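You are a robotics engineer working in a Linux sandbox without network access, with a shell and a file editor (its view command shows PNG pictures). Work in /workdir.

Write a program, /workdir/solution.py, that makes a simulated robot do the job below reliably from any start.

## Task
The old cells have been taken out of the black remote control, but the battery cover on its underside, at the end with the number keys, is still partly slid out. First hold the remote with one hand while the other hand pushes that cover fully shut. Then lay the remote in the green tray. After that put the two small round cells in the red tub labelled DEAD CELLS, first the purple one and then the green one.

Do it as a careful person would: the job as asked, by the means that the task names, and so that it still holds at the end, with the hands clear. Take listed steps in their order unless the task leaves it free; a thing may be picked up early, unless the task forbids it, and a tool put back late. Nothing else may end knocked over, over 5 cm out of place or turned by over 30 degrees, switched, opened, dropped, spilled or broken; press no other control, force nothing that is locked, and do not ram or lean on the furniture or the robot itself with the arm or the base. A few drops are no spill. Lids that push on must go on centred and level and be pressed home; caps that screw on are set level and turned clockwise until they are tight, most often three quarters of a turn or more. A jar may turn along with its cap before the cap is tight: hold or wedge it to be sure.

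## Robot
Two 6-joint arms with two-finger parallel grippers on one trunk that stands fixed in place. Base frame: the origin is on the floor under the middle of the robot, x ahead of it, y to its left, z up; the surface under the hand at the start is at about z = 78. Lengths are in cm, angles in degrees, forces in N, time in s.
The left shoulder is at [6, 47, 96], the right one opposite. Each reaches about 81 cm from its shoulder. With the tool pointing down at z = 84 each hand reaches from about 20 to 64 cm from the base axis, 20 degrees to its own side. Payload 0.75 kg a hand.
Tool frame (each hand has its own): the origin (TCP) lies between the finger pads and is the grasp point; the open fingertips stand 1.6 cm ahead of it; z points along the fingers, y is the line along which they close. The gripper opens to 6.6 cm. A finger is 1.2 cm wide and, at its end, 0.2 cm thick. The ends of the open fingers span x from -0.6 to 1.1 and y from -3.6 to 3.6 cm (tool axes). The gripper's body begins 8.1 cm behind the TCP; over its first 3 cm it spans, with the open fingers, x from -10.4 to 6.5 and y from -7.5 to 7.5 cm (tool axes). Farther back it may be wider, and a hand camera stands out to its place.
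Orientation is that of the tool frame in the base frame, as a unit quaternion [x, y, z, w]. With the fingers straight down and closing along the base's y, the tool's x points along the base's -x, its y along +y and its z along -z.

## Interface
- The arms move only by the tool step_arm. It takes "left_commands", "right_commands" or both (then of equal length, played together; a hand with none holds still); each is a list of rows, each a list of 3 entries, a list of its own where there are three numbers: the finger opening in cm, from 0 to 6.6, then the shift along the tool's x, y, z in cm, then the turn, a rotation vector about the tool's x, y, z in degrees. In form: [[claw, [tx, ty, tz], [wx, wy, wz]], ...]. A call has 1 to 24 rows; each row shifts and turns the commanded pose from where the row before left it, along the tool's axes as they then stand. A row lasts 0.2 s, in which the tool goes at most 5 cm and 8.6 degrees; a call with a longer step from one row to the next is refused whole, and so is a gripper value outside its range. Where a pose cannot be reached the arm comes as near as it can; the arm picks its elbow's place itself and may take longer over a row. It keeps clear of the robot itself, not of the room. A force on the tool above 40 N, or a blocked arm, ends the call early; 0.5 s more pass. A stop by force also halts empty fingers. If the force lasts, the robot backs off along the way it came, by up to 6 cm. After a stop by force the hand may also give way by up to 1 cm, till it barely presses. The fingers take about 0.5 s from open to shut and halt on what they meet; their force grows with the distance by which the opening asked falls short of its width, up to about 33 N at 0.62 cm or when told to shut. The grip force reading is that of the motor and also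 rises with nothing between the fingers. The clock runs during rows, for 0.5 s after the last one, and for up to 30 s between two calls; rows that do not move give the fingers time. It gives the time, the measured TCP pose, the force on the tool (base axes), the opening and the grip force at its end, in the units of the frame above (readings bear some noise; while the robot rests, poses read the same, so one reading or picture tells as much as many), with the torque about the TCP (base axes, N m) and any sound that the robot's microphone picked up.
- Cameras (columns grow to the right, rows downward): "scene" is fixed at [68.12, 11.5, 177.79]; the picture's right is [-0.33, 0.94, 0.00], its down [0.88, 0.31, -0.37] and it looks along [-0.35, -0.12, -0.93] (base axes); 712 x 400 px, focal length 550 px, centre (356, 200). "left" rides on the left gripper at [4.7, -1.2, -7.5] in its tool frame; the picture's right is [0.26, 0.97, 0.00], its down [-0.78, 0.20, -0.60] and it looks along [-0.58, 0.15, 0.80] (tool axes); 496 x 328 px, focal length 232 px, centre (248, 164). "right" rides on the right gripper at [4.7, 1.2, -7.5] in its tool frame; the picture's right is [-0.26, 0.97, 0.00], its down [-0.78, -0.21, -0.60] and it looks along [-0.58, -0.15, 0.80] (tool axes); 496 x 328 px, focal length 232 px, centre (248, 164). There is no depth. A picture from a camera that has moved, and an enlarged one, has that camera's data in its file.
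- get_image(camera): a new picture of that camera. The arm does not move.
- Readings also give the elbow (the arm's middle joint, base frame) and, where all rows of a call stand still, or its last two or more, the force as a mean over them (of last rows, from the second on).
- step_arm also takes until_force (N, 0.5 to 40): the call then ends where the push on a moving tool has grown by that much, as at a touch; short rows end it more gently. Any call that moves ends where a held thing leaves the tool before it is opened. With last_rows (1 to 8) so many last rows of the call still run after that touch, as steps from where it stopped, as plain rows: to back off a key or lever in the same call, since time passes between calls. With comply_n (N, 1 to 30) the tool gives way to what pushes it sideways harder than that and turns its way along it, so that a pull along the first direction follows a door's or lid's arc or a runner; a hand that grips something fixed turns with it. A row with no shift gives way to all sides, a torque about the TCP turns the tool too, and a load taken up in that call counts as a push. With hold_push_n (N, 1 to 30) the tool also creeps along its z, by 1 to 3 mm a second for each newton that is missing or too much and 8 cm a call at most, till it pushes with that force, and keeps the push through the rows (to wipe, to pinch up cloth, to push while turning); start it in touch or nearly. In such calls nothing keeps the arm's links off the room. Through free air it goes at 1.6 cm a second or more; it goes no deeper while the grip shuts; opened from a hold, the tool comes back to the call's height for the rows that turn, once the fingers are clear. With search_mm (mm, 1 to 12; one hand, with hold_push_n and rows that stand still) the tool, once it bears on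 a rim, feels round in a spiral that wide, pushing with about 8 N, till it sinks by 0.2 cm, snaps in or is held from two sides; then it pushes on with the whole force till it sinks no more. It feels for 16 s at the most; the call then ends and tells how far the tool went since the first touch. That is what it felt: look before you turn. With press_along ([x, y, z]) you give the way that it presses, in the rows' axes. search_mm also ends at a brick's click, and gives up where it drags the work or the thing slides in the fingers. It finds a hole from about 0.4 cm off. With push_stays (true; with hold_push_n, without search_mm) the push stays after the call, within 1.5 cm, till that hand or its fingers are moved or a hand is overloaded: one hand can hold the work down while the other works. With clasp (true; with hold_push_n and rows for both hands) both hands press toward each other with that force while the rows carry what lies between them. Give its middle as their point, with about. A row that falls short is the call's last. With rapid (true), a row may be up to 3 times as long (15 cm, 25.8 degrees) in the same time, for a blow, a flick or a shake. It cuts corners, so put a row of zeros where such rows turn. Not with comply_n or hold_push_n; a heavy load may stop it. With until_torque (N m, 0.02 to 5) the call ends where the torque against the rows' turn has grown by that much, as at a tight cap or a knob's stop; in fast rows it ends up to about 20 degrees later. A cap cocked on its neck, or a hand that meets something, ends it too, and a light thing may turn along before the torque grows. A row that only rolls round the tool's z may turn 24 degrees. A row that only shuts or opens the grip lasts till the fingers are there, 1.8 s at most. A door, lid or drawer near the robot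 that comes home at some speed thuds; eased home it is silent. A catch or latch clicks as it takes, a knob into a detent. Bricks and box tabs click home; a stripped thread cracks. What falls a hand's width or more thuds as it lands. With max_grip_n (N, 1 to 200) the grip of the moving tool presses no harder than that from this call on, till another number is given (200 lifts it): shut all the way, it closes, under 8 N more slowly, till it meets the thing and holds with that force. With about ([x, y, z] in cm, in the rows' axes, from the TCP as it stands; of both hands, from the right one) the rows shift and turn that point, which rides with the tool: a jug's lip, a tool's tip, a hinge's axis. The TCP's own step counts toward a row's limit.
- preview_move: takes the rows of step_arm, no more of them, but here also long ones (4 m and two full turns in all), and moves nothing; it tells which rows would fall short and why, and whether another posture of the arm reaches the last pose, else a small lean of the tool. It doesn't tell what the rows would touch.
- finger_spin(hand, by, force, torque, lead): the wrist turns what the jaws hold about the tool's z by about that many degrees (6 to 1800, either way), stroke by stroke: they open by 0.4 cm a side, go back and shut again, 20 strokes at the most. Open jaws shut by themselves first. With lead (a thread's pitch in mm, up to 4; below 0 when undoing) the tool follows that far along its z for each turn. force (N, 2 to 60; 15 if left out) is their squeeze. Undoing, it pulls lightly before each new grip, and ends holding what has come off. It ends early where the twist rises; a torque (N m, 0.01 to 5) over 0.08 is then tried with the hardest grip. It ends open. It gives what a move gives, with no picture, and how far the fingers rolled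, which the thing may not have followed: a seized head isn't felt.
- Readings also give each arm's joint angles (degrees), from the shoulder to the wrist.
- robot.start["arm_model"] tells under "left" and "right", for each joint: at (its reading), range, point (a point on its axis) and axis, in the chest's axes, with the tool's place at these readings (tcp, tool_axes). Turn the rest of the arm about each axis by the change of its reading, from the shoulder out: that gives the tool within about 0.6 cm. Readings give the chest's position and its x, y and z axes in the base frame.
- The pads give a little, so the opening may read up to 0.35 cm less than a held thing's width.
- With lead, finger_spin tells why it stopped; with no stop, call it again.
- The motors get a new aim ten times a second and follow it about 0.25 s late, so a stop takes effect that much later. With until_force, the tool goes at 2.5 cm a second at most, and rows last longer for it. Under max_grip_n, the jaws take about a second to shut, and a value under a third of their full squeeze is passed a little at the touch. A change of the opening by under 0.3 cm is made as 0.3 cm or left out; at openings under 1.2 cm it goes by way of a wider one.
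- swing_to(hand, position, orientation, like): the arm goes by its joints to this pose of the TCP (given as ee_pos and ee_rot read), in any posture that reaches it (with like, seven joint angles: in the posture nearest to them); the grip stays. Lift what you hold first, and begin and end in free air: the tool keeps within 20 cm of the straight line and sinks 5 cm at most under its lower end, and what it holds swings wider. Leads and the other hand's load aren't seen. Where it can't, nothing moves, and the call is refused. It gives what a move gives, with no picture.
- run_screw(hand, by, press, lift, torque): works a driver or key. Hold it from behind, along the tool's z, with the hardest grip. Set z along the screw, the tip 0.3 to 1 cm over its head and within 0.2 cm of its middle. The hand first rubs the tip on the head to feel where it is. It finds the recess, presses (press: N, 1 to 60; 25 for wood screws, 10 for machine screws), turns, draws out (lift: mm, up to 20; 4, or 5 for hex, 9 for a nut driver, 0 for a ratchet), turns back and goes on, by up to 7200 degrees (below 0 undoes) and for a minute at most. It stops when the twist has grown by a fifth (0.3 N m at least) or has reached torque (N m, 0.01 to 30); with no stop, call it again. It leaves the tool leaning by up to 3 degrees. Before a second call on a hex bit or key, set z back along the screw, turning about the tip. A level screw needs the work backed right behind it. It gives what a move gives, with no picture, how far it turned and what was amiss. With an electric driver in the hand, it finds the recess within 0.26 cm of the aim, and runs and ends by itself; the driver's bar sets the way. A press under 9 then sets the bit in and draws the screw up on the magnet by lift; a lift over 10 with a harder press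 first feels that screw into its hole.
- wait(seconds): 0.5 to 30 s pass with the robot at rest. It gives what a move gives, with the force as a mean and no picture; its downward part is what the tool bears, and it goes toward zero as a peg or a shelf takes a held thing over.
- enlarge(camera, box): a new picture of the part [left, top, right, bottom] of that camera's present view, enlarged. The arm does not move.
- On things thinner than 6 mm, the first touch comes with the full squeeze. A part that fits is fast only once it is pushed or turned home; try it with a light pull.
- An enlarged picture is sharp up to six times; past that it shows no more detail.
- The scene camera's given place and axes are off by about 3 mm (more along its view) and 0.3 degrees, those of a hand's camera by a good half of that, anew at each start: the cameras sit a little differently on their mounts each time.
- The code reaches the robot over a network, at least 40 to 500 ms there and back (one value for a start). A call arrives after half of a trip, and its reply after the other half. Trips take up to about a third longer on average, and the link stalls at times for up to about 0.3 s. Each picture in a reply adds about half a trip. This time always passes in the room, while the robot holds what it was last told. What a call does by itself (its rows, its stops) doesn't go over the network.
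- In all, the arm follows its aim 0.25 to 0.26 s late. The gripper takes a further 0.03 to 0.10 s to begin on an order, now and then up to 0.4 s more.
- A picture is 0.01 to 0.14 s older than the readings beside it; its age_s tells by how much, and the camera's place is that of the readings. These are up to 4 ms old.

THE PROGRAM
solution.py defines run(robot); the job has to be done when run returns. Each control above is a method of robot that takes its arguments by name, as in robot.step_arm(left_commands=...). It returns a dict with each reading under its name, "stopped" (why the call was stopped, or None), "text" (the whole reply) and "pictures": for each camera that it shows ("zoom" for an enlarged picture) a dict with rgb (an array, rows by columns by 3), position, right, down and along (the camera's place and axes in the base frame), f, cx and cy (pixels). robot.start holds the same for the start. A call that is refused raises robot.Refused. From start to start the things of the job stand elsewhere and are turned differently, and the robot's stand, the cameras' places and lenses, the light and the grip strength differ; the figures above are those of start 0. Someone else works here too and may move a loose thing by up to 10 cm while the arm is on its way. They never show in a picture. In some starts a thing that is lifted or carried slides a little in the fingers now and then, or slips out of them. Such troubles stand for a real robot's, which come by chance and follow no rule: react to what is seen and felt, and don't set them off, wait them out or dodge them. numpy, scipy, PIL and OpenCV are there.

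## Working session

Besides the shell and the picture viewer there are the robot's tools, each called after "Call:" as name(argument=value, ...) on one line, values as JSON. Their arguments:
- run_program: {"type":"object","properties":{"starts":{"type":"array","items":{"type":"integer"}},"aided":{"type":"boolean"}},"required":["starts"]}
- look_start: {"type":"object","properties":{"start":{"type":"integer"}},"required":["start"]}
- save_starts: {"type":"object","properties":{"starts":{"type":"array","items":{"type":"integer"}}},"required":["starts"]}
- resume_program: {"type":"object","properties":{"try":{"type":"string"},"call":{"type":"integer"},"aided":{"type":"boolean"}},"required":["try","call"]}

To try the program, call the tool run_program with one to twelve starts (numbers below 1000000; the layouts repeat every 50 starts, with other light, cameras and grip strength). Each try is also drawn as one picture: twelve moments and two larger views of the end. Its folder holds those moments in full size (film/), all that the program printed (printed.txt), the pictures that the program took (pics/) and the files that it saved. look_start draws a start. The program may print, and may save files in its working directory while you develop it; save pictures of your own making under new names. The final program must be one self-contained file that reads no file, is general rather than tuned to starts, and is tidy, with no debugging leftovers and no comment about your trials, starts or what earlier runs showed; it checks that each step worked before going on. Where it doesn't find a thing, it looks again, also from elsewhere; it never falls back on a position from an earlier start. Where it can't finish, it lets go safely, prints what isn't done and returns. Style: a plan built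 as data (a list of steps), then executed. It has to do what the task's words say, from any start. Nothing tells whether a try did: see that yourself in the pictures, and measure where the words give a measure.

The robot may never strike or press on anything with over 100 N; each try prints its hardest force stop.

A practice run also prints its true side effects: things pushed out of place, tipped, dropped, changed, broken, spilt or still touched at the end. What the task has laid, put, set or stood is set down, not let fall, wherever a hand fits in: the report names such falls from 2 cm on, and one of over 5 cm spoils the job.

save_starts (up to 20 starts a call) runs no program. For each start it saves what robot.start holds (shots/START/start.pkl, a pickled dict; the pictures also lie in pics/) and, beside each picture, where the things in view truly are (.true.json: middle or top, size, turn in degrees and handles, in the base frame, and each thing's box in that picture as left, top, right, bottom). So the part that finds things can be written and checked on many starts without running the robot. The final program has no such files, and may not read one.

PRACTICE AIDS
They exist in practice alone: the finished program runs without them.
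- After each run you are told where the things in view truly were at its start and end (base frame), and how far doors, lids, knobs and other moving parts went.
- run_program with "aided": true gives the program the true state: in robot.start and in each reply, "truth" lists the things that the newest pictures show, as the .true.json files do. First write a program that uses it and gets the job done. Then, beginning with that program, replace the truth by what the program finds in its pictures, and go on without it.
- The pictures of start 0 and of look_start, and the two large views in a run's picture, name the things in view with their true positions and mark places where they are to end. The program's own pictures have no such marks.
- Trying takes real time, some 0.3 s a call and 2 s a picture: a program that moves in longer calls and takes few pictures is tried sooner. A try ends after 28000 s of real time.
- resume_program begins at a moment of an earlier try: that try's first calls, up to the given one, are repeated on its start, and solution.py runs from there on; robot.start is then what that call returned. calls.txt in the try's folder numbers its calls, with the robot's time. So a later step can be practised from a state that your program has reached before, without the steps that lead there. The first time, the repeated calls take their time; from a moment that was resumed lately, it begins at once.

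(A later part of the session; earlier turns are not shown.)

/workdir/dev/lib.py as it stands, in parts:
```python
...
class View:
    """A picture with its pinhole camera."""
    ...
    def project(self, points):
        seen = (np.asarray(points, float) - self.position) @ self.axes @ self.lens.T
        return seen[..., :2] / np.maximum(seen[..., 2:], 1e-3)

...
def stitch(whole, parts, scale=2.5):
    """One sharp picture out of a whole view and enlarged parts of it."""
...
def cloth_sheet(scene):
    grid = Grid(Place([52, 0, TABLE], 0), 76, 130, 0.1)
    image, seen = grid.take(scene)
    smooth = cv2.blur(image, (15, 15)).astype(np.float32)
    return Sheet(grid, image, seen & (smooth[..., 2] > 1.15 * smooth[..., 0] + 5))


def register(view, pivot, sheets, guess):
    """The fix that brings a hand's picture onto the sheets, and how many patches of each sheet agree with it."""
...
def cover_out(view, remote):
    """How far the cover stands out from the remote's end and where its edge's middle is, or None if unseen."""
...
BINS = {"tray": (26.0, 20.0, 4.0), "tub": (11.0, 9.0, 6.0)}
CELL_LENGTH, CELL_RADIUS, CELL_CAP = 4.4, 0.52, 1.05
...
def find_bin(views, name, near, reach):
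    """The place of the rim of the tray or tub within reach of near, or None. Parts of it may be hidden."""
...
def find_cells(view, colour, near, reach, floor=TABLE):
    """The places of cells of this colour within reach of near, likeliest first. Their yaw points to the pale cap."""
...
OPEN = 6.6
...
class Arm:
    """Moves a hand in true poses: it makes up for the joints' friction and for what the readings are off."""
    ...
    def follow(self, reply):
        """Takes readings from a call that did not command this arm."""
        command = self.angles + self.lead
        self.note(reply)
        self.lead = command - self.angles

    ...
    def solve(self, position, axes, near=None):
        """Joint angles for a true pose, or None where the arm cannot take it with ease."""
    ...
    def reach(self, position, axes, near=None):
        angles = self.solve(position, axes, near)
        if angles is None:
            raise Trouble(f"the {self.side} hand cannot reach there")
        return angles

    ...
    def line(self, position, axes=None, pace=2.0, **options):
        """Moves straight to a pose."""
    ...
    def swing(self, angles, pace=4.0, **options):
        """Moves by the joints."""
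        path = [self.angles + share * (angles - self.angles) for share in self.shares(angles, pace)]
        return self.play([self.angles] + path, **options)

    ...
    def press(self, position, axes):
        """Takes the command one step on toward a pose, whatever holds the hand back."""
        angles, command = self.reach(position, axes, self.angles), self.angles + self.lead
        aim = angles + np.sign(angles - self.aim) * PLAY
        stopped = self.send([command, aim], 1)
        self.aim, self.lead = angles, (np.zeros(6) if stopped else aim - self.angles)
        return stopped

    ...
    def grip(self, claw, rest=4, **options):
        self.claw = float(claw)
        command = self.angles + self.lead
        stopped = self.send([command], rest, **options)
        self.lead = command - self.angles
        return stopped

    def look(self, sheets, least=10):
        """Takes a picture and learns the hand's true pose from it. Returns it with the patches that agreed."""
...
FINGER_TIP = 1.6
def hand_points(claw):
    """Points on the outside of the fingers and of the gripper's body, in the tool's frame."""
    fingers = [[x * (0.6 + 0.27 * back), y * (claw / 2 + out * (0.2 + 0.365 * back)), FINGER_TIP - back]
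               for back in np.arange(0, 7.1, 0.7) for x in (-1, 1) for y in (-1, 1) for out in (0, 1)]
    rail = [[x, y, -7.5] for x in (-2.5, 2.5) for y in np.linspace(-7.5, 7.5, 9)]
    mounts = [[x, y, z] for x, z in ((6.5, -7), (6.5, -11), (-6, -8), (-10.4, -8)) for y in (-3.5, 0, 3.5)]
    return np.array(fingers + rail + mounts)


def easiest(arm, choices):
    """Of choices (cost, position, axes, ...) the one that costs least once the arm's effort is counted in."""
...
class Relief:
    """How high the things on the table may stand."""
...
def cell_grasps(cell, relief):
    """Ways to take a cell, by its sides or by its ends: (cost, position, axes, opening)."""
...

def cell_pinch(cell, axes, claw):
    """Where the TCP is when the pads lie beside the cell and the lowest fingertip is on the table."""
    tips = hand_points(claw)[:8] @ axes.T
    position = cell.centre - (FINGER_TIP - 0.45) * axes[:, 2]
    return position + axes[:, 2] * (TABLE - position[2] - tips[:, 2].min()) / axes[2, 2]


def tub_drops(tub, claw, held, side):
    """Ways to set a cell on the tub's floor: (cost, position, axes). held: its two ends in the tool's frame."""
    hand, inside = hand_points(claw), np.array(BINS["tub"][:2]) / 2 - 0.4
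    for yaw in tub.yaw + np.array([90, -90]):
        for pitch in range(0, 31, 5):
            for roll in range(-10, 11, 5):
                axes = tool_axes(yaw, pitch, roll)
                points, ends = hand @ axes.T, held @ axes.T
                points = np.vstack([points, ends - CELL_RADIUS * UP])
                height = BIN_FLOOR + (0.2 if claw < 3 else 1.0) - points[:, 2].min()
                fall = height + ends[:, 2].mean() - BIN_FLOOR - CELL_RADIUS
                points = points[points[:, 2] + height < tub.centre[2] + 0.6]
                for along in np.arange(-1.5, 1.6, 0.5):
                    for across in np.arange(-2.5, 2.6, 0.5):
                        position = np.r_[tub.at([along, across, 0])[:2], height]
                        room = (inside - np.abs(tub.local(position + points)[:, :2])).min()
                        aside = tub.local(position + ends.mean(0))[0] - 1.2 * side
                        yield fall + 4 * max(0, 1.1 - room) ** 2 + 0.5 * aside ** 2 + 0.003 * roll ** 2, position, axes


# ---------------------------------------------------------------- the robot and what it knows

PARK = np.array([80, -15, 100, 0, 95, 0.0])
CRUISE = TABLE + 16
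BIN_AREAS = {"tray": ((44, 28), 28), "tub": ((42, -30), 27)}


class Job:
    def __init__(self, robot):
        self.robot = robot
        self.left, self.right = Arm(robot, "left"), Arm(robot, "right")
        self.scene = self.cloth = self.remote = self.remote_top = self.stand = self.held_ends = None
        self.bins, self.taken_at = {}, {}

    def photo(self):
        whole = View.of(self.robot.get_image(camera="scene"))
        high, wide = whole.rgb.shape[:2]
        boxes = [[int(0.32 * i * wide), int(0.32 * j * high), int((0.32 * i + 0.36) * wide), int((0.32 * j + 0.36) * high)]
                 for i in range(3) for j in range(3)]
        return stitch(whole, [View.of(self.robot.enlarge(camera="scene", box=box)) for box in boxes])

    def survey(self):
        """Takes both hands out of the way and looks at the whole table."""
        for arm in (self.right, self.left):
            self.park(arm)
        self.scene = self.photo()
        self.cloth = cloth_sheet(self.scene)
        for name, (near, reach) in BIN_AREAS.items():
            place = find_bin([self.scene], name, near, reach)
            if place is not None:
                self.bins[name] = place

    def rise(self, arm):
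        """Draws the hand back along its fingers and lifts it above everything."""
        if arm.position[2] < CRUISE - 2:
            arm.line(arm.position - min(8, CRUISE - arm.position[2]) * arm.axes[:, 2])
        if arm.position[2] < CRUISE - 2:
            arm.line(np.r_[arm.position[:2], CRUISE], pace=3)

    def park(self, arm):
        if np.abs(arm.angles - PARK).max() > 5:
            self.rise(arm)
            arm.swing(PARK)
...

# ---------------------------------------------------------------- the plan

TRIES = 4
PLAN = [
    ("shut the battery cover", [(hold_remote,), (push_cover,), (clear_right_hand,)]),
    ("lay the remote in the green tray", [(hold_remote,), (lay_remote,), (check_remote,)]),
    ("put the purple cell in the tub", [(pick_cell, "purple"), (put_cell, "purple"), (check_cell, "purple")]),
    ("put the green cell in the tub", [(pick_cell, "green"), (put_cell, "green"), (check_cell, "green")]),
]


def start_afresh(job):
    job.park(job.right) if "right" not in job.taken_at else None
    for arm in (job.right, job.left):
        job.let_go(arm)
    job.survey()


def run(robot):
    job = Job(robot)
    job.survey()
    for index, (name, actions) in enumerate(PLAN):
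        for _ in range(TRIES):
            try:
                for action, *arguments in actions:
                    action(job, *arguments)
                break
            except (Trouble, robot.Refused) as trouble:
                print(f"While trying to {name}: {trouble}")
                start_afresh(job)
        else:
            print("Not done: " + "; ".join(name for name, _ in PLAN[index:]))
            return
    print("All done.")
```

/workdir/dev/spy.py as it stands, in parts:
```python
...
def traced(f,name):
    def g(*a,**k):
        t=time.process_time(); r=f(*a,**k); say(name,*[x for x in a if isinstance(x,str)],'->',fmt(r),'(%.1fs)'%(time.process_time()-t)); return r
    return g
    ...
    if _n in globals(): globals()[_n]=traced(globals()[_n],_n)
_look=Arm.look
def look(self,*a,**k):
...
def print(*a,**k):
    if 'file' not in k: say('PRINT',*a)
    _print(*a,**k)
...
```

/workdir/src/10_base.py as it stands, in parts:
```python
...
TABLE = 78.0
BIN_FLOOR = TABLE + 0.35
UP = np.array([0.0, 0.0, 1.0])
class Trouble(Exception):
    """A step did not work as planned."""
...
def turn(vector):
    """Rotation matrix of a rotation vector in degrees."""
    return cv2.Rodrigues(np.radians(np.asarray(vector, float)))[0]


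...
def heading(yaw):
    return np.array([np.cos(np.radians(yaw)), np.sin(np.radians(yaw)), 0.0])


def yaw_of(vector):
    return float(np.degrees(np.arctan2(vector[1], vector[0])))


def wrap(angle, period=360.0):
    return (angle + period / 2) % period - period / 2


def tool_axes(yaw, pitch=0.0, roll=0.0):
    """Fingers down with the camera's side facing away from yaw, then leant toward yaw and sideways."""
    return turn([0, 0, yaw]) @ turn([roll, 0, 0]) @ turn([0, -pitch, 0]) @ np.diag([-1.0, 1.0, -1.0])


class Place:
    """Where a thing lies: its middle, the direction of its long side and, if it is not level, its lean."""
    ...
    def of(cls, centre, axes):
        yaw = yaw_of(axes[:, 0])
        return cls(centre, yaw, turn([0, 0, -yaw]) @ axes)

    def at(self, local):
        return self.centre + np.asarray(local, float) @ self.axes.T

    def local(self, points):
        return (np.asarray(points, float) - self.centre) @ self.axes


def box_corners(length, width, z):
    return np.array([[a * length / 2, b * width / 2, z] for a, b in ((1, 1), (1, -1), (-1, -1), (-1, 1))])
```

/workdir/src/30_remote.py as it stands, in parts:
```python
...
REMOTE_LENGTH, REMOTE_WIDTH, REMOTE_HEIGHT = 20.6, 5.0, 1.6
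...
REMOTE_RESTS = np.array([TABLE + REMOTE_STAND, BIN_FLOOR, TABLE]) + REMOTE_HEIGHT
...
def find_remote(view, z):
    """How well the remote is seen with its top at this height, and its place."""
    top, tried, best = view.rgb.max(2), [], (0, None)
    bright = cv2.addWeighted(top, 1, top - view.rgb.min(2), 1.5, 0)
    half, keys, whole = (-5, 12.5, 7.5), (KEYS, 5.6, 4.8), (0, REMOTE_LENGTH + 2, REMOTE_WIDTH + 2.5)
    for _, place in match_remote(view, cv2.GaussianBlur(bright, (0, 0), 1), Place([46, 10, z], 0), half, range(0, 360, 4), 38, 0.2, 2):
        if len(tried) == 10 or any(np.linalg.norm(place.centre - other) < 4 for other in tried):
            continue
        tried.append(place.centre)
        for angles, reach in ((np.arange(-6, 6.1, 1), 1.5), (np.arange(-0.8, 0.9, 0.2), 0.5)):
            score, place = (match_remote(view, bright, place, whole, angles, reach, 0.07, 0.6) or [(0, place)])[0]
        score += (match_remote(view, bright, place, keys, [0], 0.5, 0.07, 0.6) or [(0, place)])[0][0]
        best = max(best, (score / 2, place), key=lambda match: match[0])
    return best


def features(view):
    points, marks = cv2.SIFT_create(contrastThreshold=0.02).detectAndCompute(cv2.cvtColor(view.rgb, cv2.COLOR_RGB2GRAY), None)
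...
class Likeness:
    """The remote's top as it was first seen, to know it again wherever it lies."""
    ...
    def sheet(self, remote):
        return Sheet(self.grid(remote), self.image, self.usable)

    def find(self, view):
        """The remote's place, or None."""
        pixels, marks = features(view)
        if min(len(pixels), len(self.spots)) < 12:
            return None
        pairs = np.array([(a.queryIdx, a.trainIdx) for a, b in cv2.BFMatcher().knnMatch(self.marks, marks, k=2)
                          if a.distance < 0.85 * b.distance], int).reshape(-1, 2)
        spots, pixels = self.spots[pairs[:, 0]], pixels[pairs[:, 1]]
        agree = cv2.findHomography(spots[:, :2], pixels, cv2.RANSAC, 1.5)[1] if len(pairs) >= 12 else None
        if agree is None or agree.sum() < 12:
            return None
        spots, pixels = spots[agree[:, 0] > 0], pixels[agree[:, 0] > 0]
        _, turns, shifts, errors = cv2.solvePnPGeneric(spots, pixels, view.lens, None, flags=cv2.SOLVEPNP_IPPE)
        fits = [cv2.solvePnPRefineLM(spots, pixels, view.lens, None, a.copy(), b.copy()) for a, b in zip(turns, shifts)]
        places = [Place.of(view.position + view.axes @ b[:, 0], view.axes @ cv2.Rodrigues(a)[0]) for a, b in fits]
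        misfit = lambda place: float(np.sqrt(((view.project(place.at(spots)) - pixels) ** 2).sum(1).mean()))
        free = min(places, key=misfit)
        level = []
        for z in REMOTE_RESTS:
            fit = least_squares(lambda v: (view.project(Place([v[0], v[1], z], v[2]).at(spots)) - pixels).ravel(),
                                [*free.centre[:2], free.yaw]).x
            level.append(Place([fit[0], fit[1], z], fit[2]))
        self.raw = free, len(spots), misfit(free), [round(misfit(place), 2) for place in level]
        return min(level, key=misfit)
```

```bash
cd /workdir && python - <<'EOF'
p='src/30_remote.py'; s=open(p).read()
old=s[s.index("        misfit = lambda place"):]
new='''
        def miss(place):
            return (view.project(place.at(spots)) - pixels).ravel()

        def level(z):
            x, y, yaw = least_squares(lambda v: miss(Place([v[0], v[1], z], v[2])), [*free.centre[:2], free.yaw]).x
            return Place([x, y, z], yaw)

        free = min(places, key=lambda place: miss(place).std())
        resting = min(map(level, REMOTE_RESTS), key=lambda place: miss(place).std())
        return resting if miss(resting).std() < miss(free).std() + 0.2 else free
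'''
s=s.replace(old,new)
s=s.replace('''    return best


def features''','''    return best[1] if best[0] > 0.52 else None


def features''').replace('"""How well the remote is seen with its top at this height, and its place."""','"""The place of the remote with its top at this height, or None."""')
open(p,'w').write(s)

p='src/60_job.py'; s=open(p).read()
def sub(a,b,new):
    global s
    i=s.index(a); j=s.index(b,i) if b else len(s)
    s=s[:i]+new+s[j:]
s=s.replace("[[x * (0.6 + 0.27 * back), y *","[[0.25 + x * (0.6 + 0.27 * back), y *")
sub("def cell_pinch","# ---------------------------------------------------------------- the robot and",'''def cell_pinch(cell, axes, claw):
    """Where the TCP is when the pads lie beside the cell and the lowest fingertip is on the table."""
    under_cell = [0.25 + np.clip(-1.25 * axes[2, 0] - 0.2, 0, 0.65), 0, FINGER_TIP]
    lowest = (hand_points(claw)[:8] @ axes.T)[:, 2].min()
    return np.r_[(cell.centre - axes @ under_cell)[:2], cell.centre[2] - CELL_RADIUS - lowest]


def remote_grasps(remote, ways):
    """Ways to take the remote by its sides, over its middle: (cost, position, axes)."""
    for yaw in ways:
        for pitch in range(0, 36, 5):
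            for roll in (-4, 0, 4):
                axes = tool_axes(yaw, pitch, roll)
                lowest = (hand_points(REMOTE_WIDTH)[:8] @ axes.T)[:, 2].min()
                yield 0.003 * (pitch - 25) ** 2 + 0.01 * roll ** 2, remote.at([0, 0, -1.35 - lowest]), remote.axes @ axes


def tub_drops(tub, claw, held, avoid):
    """Ways to set a cell on the tub's floor, away from some points: (cost, position, axes).
    held: points along the cell, in the tool's frame."""
    hand, inside = hand_points(claw), np.array(BINS["tub"][:2]) / 2 - 0.4
    for yaw in tub.yaw + np.array([90, -90]):
        for pitch in range(0, 31, 5):
            for roll in range(-10, 11, 5):
                axes = tool_axes(yaw, pitch, roll)
                underside = held @ axes.T - CELL_RADIUS * UP
                points = np.vstack([hand @ axes.T, underside])
                height = BIN_FLOOR + (0.2 if claw < 3 else 0.6) - points[:, 2].min()
                fall = height + underside[:, 2].mean() - BIN_FLOOR
                in_tub, low = (points[points[:, 2] + height < z] for z in (tub.centre[2] + 0.6, BIN_FLOOR + 1.6))
                for along in np.arange(-2.5, 2.6, 0.5):
                    for across in np.arange(-2.5, 2.6, 0.5):
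                        position = np.r_[tub.at([along, across, 0])[:2], height]
                        room = (inside - np.abs(tub.local(position + in_tub)[:, :2])).min()
                        gap = np.linalg.norm((position + low)[:, None, :2] - avoid[:, :2], axis=2).min()
                        yield fall + 4 * max(0, 1.1 - room) ** 2 + max(0, 1.5 - gap) ** 2 + 0.003 * roll ** 2, position, axes


''')
sub("PARK = np",None,'''PARK = np.array([80, -15, 100, 0, 95, 0.0])
CRUISE = TABLE + 16
BIN_AREAS = {"tray": ((44, 28), 28), "tub": ((42, -30), 27)}
CELL_AREA = ((50, -20), 34)
LOOKOUTS = {"left": [(32, 8), (32, 32), (44, 20)], "right": [(32, -14), (30, -36), (44, -26)]}


class Job:
    def __init__(self, robot):
        self.robot = robot
        self.left, self.right = Arm(robot, "left"), Arm(robot, "right")
        self.scene = self.cloth = self.remote = self.likeness = self.stand = self.held_cell = None
        self.clicked = self.cover_shut = False
        self.bins, self.taken_at, self.released, self.in_tub = {}, {}, set(), {}

    def glance(self):
        return View.of(self.robot.get_image(camera="scene"))

    def survey(self):
        """Takes both hands out of the way and makes a sharp picture of the whole table."""
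        for arm in (self.right, self.left):
            self.park(arm)
        whole = self.glance()
        high, wide = whole.rgb.shape[:2]
        boxes = [[int(0.32 * i * wide), int(0.32 * j * high), int((0.32 * i + 0.36) * wide), int((0.32 * j + 0.36) * high)]
                 for i in range(3) for j in range(3)]
        self.scene = stitch(whole, [View.of(self.robot.enlarge(camera="scene", box=box)) for box in boxes])
        self.cloth = cloth_sheet(self.scene)

    def views(self, arm, spots):
        """The last picture of the whole table, then the hand's pictures from above these spots."""
        yield self.scene
        for spot in spots:
            position, axes = np.r_[spot[:2], CRUISE + 2], tool_axes(yaw_of(spot - arm.chain.shoulder[:2]) / 2, -10)
            if arm.solve(position, axes) is not None:
                self.approach(arm, position, axes, OPEN)
                yield arm.look([self.cloth])[0]

    def seek(self, what, arm, find):
        """Looks for a thing, from elsewhere too if need be. Returns its place and the picture that shows it."""
        for view in self.views(arm, np.array(LOOKOUTS[arm.side])):
            place = find(view)
            if place is not None:
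                return place, view
        raise Trouble(f"the {what} is not to be seen")

    def seek_bin(self, name, arm):
        self.bins[name] = self.seek(name, arm, lambda view: find_bin([view], name, *BIN_AREAS[name]))[0]
        return self.bins[name]

    def rise(self, arm):
        """Draws the hand back along its fingers and lifts it above everything."""
        if arm.position[2] < CRUISE - 2:
            arm.line(arm.position - min(8, CRUISE - arm.position[2]) * arm.axes[:, 2])
        if arm.position[2] < CRUISE - 2:
            arm.line(np.r_[arm.position[:2], CRUISE], pace=3)

    def park(self, arm):
        if np.abs(arm.angles - PARK).max() > 5:
            self.rise(arm)
            arm.swing(PARK)

    def approach(self, arm, position, axes, claw):
        """Comes from above to a pose."""
        self.rise(arm)
        above = arm.solve(np.r_[position[:2], max(position[2], CRUISE)], axes)
        if above is None:
            above = arm.reach(position - (CRUISE - position[2]) / -axes[2, 2] * axes[:, 2], axes)
        arm.swing(above, claw=claw)

    def let_go(self, arm):
        """Sets what a hand still holds back where it was taken, and opens it."""
        taken = self.taken_at.pop(arm.side, None)
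        if taken is not None and arm.width > 0.4:
            position, axes = taken
            if np.linalg.norm(arm.position - position) > 2.5:
                self.approach(arm, position - 4 * axes[:, 2], axes, arm.claw)
                arm.line(position - 4 * axes[:, 2], axes)
            arm.line(position, axes, pace=1, touch=True)
            arm.grip(min(OPEN, arm.width + 1.8))

    def withdraw(self):
        """Lets go of everything and takes both hands out of the way."""
        for arm in (self.right, self.left):
            self.let_go(arm)
            self.park(arm)


# ---------------------------------------------------------------- the remote

def locate_remote(job):
    def find(view):
        place = job.likeness and job.likeness.find(view)
        for z in REMOTE_RESTS[:2]:
            place = place or find_remote(view, z)
        return place

    job.remote, view = job.seek("remote", job.left, find)
    if job.likeness is None:
        job.likeness, job.stand = Likeness(view, job.remote), job.remote
    return job.remote


def hold_remote(job):
    left = job.left
    if "left" in job.taken_at:
        return
    job.seek_bin("tray", left)
    remote = locate_remote(job)
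    position, axes = easiest(left, remote_grasps(remote, (0, 180) if job.cover_shut else (0,)))
    sheets = [job.likeness.sheet(remote)] + [job.cloth] * bool(remote.axes[2, 2] > 0.9999)
    job.approach(left, position - 10 * axes[:, 2], axes, OPEN)
    left.look([job.cloth])
    for back in (6, 3, 0):
        left.line(position - back * axes[:, 2], axes)
        if left.look(sheets)[1][0] < 12:
            raise Trouble("the remote is not where it was seen")
    left.grip(0, rest=6)
    job.taken_at["left"] = left.position, left.axes
    if abs(left.width - REMOTE_WIDTH) > 0.5:
        raise Trouble("the left hand did not get the remote")


def push_cover(job):
    left, right, remote = job.left, job.right, job.remote
    axes, inward = tool_axes(remote.yaw, -28), -heading(remote.yaw)
    tip = axes @ [1.0, 0, 0.9]
    edge, out = remote.at([REMOTE_LENGTH / 2 + 2, 0, 0.05 - REMOTE_HEIGHT]), 2.0
    job.approach(right, edge - tip - 4 * inward + 9 * UP, axes, 0)
    right.look([job.cloth])
    for gap, above in ((2, 3), (1.5, 0)):
        right.line(edge - tip - gap * inward + above * UP, axes)
        seen = cover_out(right.look([job.cloth])[0], remote)
        if seen[1] is not None:
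            out, edge = seen
    for attempt in range(3):
        for depth in np.arange(0, out + 3 + attempt, 0.5):
            home = right.reply.get("heard") == "click"
            if right.press(edge - tip + depth * inward, axes) or home:
                break
        job.clicked = job.clicked or home or right.reply.get("heard") == "click"
        right.line(right.position - 2 * inward + 0.5 * UP, axes)
        left.follow(right.reply)
        if abs(left.width - REMOTE_WIDTH) > 0.5:
            raise Trouble("the remote slipped out of the left hand")
        out, edge = cover_out(right.look([job.cloth])[0], remote)
        if out is None:
            raise Trouble("the cover is not to be seen")
        job.cover_shut = out < 0.35 if job.clicked else abs(out) < 0.1 and attempt == 2
        if job.cover_shut:
            return
        right.line(edge - tip - 1.0 * inward, axes)
    raise Trouble("the cover did not shut")


def clear_right_hand(job):
    job.park(job.right)


def cover_is_shut(job):
    return job.cover_shut


def hand_on_remote(job, pose):
    """The left hand's pose as if the remote still lay where it was seen, from the hand's picture."""
    left, (position, axes) = job.left, pose
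    view, carry = View.of(job.robot.get_image(camera="left")), axes @ left.read_axes.T
    view = View(view.rgb, position + carry @ (view.position - left.read_position), carry @ view.axes, view.lens)
    fix, agreed = register(view, position, [job.likeness.sheet(job.remote)], np.zeros(6))
    return (position + fix[:3], turn(fix[3:]) @ axes) if agreed[0] >= 12 else pose


def lay_remote(job):
    left, remote = job.left, job.remote

    def move(position, axes, **options):
        stopped = left.line(position, axes, **options)
        if stopped or abs(left.width - REMOTE_WIDTH) > 0.5:
            raise Trouble(stopped or "the remote slipped out of the left hand")

    def in_tray(pose):
        tray = job.bins["tray"]
        goal = Place(np.r_[tray.centre[:2], BIN_FLOOR + REMOTE_HEIGHT], remote.yaw + wrap(tray.yaw - remote.yaw, 180))
        return goal.at(remote.local(pose[0])), goal.axes @ remote.axes.T @ pose[1]

    grasp = hand_on_remote(job, job.taken_at["left"])
    height = max(left.position[2], TABLE + BINS["tray"][2] + REMOTE_HEIGHT) + 2
    move(np.r_[left.position[:2], height], grasp[1], pace=1)
    for _ in range(4):
        position, axes = in_tray(grasp)
        move(np.r_[position[:2], height], axes, pace=1.5)
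        grasp, before = hand_on_remote(job, grasp), job.bins["tray"]
        job.bins["tray"] = find_bin([job.glance()], "tray", before.centre, 14) or before
        if np.linalg.norm(job.bins["tray"].centre - before.centre) < 1:
            break
    position, axes = in_tray(grasp)
    move(position + 4.5 * UP, axes, pace=1.5)
    left.look([job.cloth])
    position, axes = in_tray(hand_on_remote(job, grasp))
    move(position + 1.2 * UP, axes, pace=1)
    move(position - 0.1 * UP, axes, pace=0.5, touch=True)
    left.grip(OPEN)
    del job.taken_at["left"]


def remote_is_in_tray(job):
    tray = job.seek_bin("tray", job.left)
    corners = tray.local(locate_remote(job).at(box_corners(REMOTE_LENGTH, REMOTE_WIDTH, 0)))
    return (corners < [*np.array(BINS["tray"][:2]) / 2, 0]).all() and (corners[:, :2] > -np.array(BINS["tray"][:2]) / 2).all()


# ---------------------------------------------------------------- the cells

def along_cell(cell):
    return cell.at(np.outer(np.linspace(-0.5, 0.5, 7), [CELL_LENGTH, 0, 0]))


def pick_cell(job, colour):
    right = job.right
    job.released.discard(colour)
    job.seek_bin("tub", right)
    cell = job.seek(colour + " cell", right, lambda view: next(iter(find_cells(view, colour, *CELL_AREA)), None))[0]
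    _, axes, claw = easiest(right, cell_grasps(cell, Relief(job, cell)))
    job.approach(right, cell_pinch(cell, axes, claw) - 8 * axes[:, 2], axes, claw)
    right.look([job.cloth])
    for back in (8, 4.5, 2):
        right.line(cell_pinch(cell, axes, claw) - back * axes[:, 2], axes)
        seen = find_cells(right.look([job.cloth])[0], colour, cell.centre, 5)
        if not seen or np.linalg.norm(seen[0].centre - cell.centre) > 1.5 or abs(wrap(seen[0].yaw - cell.yaw, 180)) > 12:
            raise Trouble(f"the {colour} cell is not where it was seen")
        cell = Place(seen[0].centre, cell.yaw)
    right.line(cell_pinch(cell, axes, claw) - 0.2 * UP, axes, pace=0.7, touch=True)
    right.grip(0, rest=5)
    job.taken_at["right"] = right.position, right.axes
    job.held_cell = (along_cell(cell) - right.position) @ right.axes
    if not (0.6 < right.width < 1.3 or abs(right.width - CELL_LENGTH) < 0.5):
        raise Trouble(f"the right hand did not get the {colour} cell")


def put_cell(job, colour):
    right, width = job.right, job.right.width

    def move(position, axes, **options):
        stopped = right.line(position, axes, **options)
        if stopped or right.width < min(0.6, width - 0.4):
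            raise Trouble(stopped or f"the {colour} cell slipped out of the right hand")

    move(right.position - 8 * right.axes[:, 2], None, pace=1.5)
    height = TABLE + BINS["tub"][2] + 5.5
    move(np.r_[right.position[:2], height], None)
    for _ in range(4):
        before = job.bins["tub"]
        avoid = before.at(np.vstack(list(job.in_tub.values()) or [[0, 0, 0]]))
        position, axes = easiest(right, tub_drops(before, width + 0.8, job.held_cell, avoid))
        right.swing(right.reach(np.r_[position[:2], height], axes), pace=3)
        right.look([job.cloth])
        move(np.r_[position[:2], height], axes)
        tub = find_bin([right.look([job.cloth])[0], job.glance()], "tub", before.centre, 14)
        if tub is None:
            raise Trouble("the tub is not where it was seen")
        job.bins["tub"] = tub = Place(tub.centre, before.yaw + wrap(tub.yaw - before.yaw, 180))
        if np.linalg.norm(tub.centre - before.centre) < 1 and abs(tub.yaw - before.yaw) < 8:
            break
    position, axes = tub.at(before.local(position)), turn([0, 0, tub.yaw - before.yaw]) @ axes
    move(np.r_[position[:2], height - 2], axes)
    move(position + 1.5 * UP, axes, pace=1.5)
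    move(position, axes, pace=0.7, touch=True)
    right.grip(right.width + 0.9)
    del job.taken_at["right"]
    job.released.add(colour)
    right.line(right.position + 9 * UP, pace=1.5)


def cell_is_in_tub(job, colour):
    tub = job.seek_bin("tub", job.right)
    for view in job.views(job.right, tub.centre[:2] + np.array([[-2, 0], [2, 4], [2, -4]])):
        for cell in find_cells(view, colour, *CELL_AREA, BIN_FLOOR):
            if (np.abs(tub.local(cell.centre)[:2]) > np.array(BINS["tub"][:2]) / 2).any():
                return False
            job.in_tub[colour] = tub.local(along_cell(cell))
            return True
    return colour in job.released
''')
open(p,'w').write(s)
open('src/70_plan.py','w').write('''

# ---------------------------------------------------------------- the plan

TRIES = 5
Step = namedtuple("Step", "name actions check")


def cell_step(colour):
    pick, put, check = (partial(action, colour=colour) for action in (pick_cell, put_cell, cell_is_in_tub))
    return Step(f"put the {colour} cell in the tub", [pick, put, Job.survey], check)


PLAN = [
    Step("shut the battery cover", [hold_remote, push_cover, clear_right_hand], cover_is_shut),
    Step("lay the remote in the green tray", [hold_remote, lay_remote, Job.survey], remote_is_in_tray),
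    cell_step("purple"),
    cell_step("green"),
]


def attempt(job, name, actions):
    """Runs actions up to the first that goes wrong. Returns whether all ran, and what the last one gave."""
    try:
        return True, [action(job) for action in actions][-1]
    except (Trouble, job.robot.Refused) as trouble:
        print(f"While trying to {name}: {trouble}")
        return False, None


def carry_out(job, step):
    for _ in range(TRIES):
        if not attempt(job, step.name, step.actions)[0]:
            attempt(job, "start afresh", [Job.withdraw, Job.survey])
        if attempt(job, step.name, [step.check])[1]:
            return True
    return False


def run(robot):
    job, left_to_do = Job(robot), list(PLAN)
    if attempt(job, "look over the table", [Job.survey])[0]:
        while left_to_do and carry_out(job, left_to_do[0]):
            left_to_do.pop(0)
    attempt(job, "take the hands away", [Job.withdraw])
    print("Not done: " + "; ".join(step.name for step in left_to_do) if left_to_do else "All done.")
''')
p='src/10_base.py'; s=open(p).read()
s="from collections import namedtuple\nfrom functools import partial\n\n"+s
open(p,'w').write(s)
p='dev/spy.py'; s=open(p).read()
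s=s.replace("_look=Arm.look","Likeness.find=traced(Likeness.find,'likeness')\n_look=Arm.look")
open(p,'w').write(s)
EOF
tools/build.sh dev/spy.py && python -c "import ast;ast.parse(open('solution.py').read())" && python -m pyflakes dev/lib.py; cat /tmp/a.py
```

```text
import sys,time; sys.path.insert(0,'tools')
from data import *
from lib import *
class R: pass
for s in range(0,40):
    d,T=start(s); r=R(); r.start=d; job=Job(r); job.right.angles=PARK
    job.scene=stitch(View.of({'pictures':{'s':d['pictures']['scene']}}),[])
    c=T['remote control']['centre']; job.stand=Place(c,270)
    t=T['dead cell tub']; job.bins['tub']=Place(np.r_[t['centre'][:2],84],t['yaw'])
    out=[]
    for n in ('purple','green'):
        cell=Place(T[n]['centre'],T[n]['yaw']); t0=time.time()
        ch=list(cell_grasps(cell,Relief(job,cell)))
        p,ax,claw=easiest(job.right,ch); cost=[c[0] for c in ch if c[2] is ax][0]; t1=time.time()
        yaw=yaw_of(ax[:,1])-90; loc=turn([0,0,-yaw])@ax
        held=(cell.at([[2.2,0,0],[-2.2,0,0]])-p)@ax
        ch=list(tub_drops(job.bins['tub'],1.8 if claw<4 else 5.2,held,1)); p2,ax2=easiest(job.right,ch); c2=[c[0] for c in ch if c[1] is p2][0]
        out.append('%s claw %.1f mis %3.0f pitch %2.0f roll %3.0f w %.1f cost %.1f | tub cost %.1f tilt %2.0f'%(n[0],claw,wrap(yaw-cell.yaw,90),np.degrees(np.arcsin(loc[0,2])),np.degrees(np.arcsin(ax[2,1])),np.linalg.norm(p-20*ax[:,2]-job.right.chain.shoulder),cost,c2,np.degrees(np.arccos(-ax2[2,2]))))
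    print(s,'  ||  '.join(out))
print(t1-t0,time.time()-t1)
python3.13: No module named pyflakes
```

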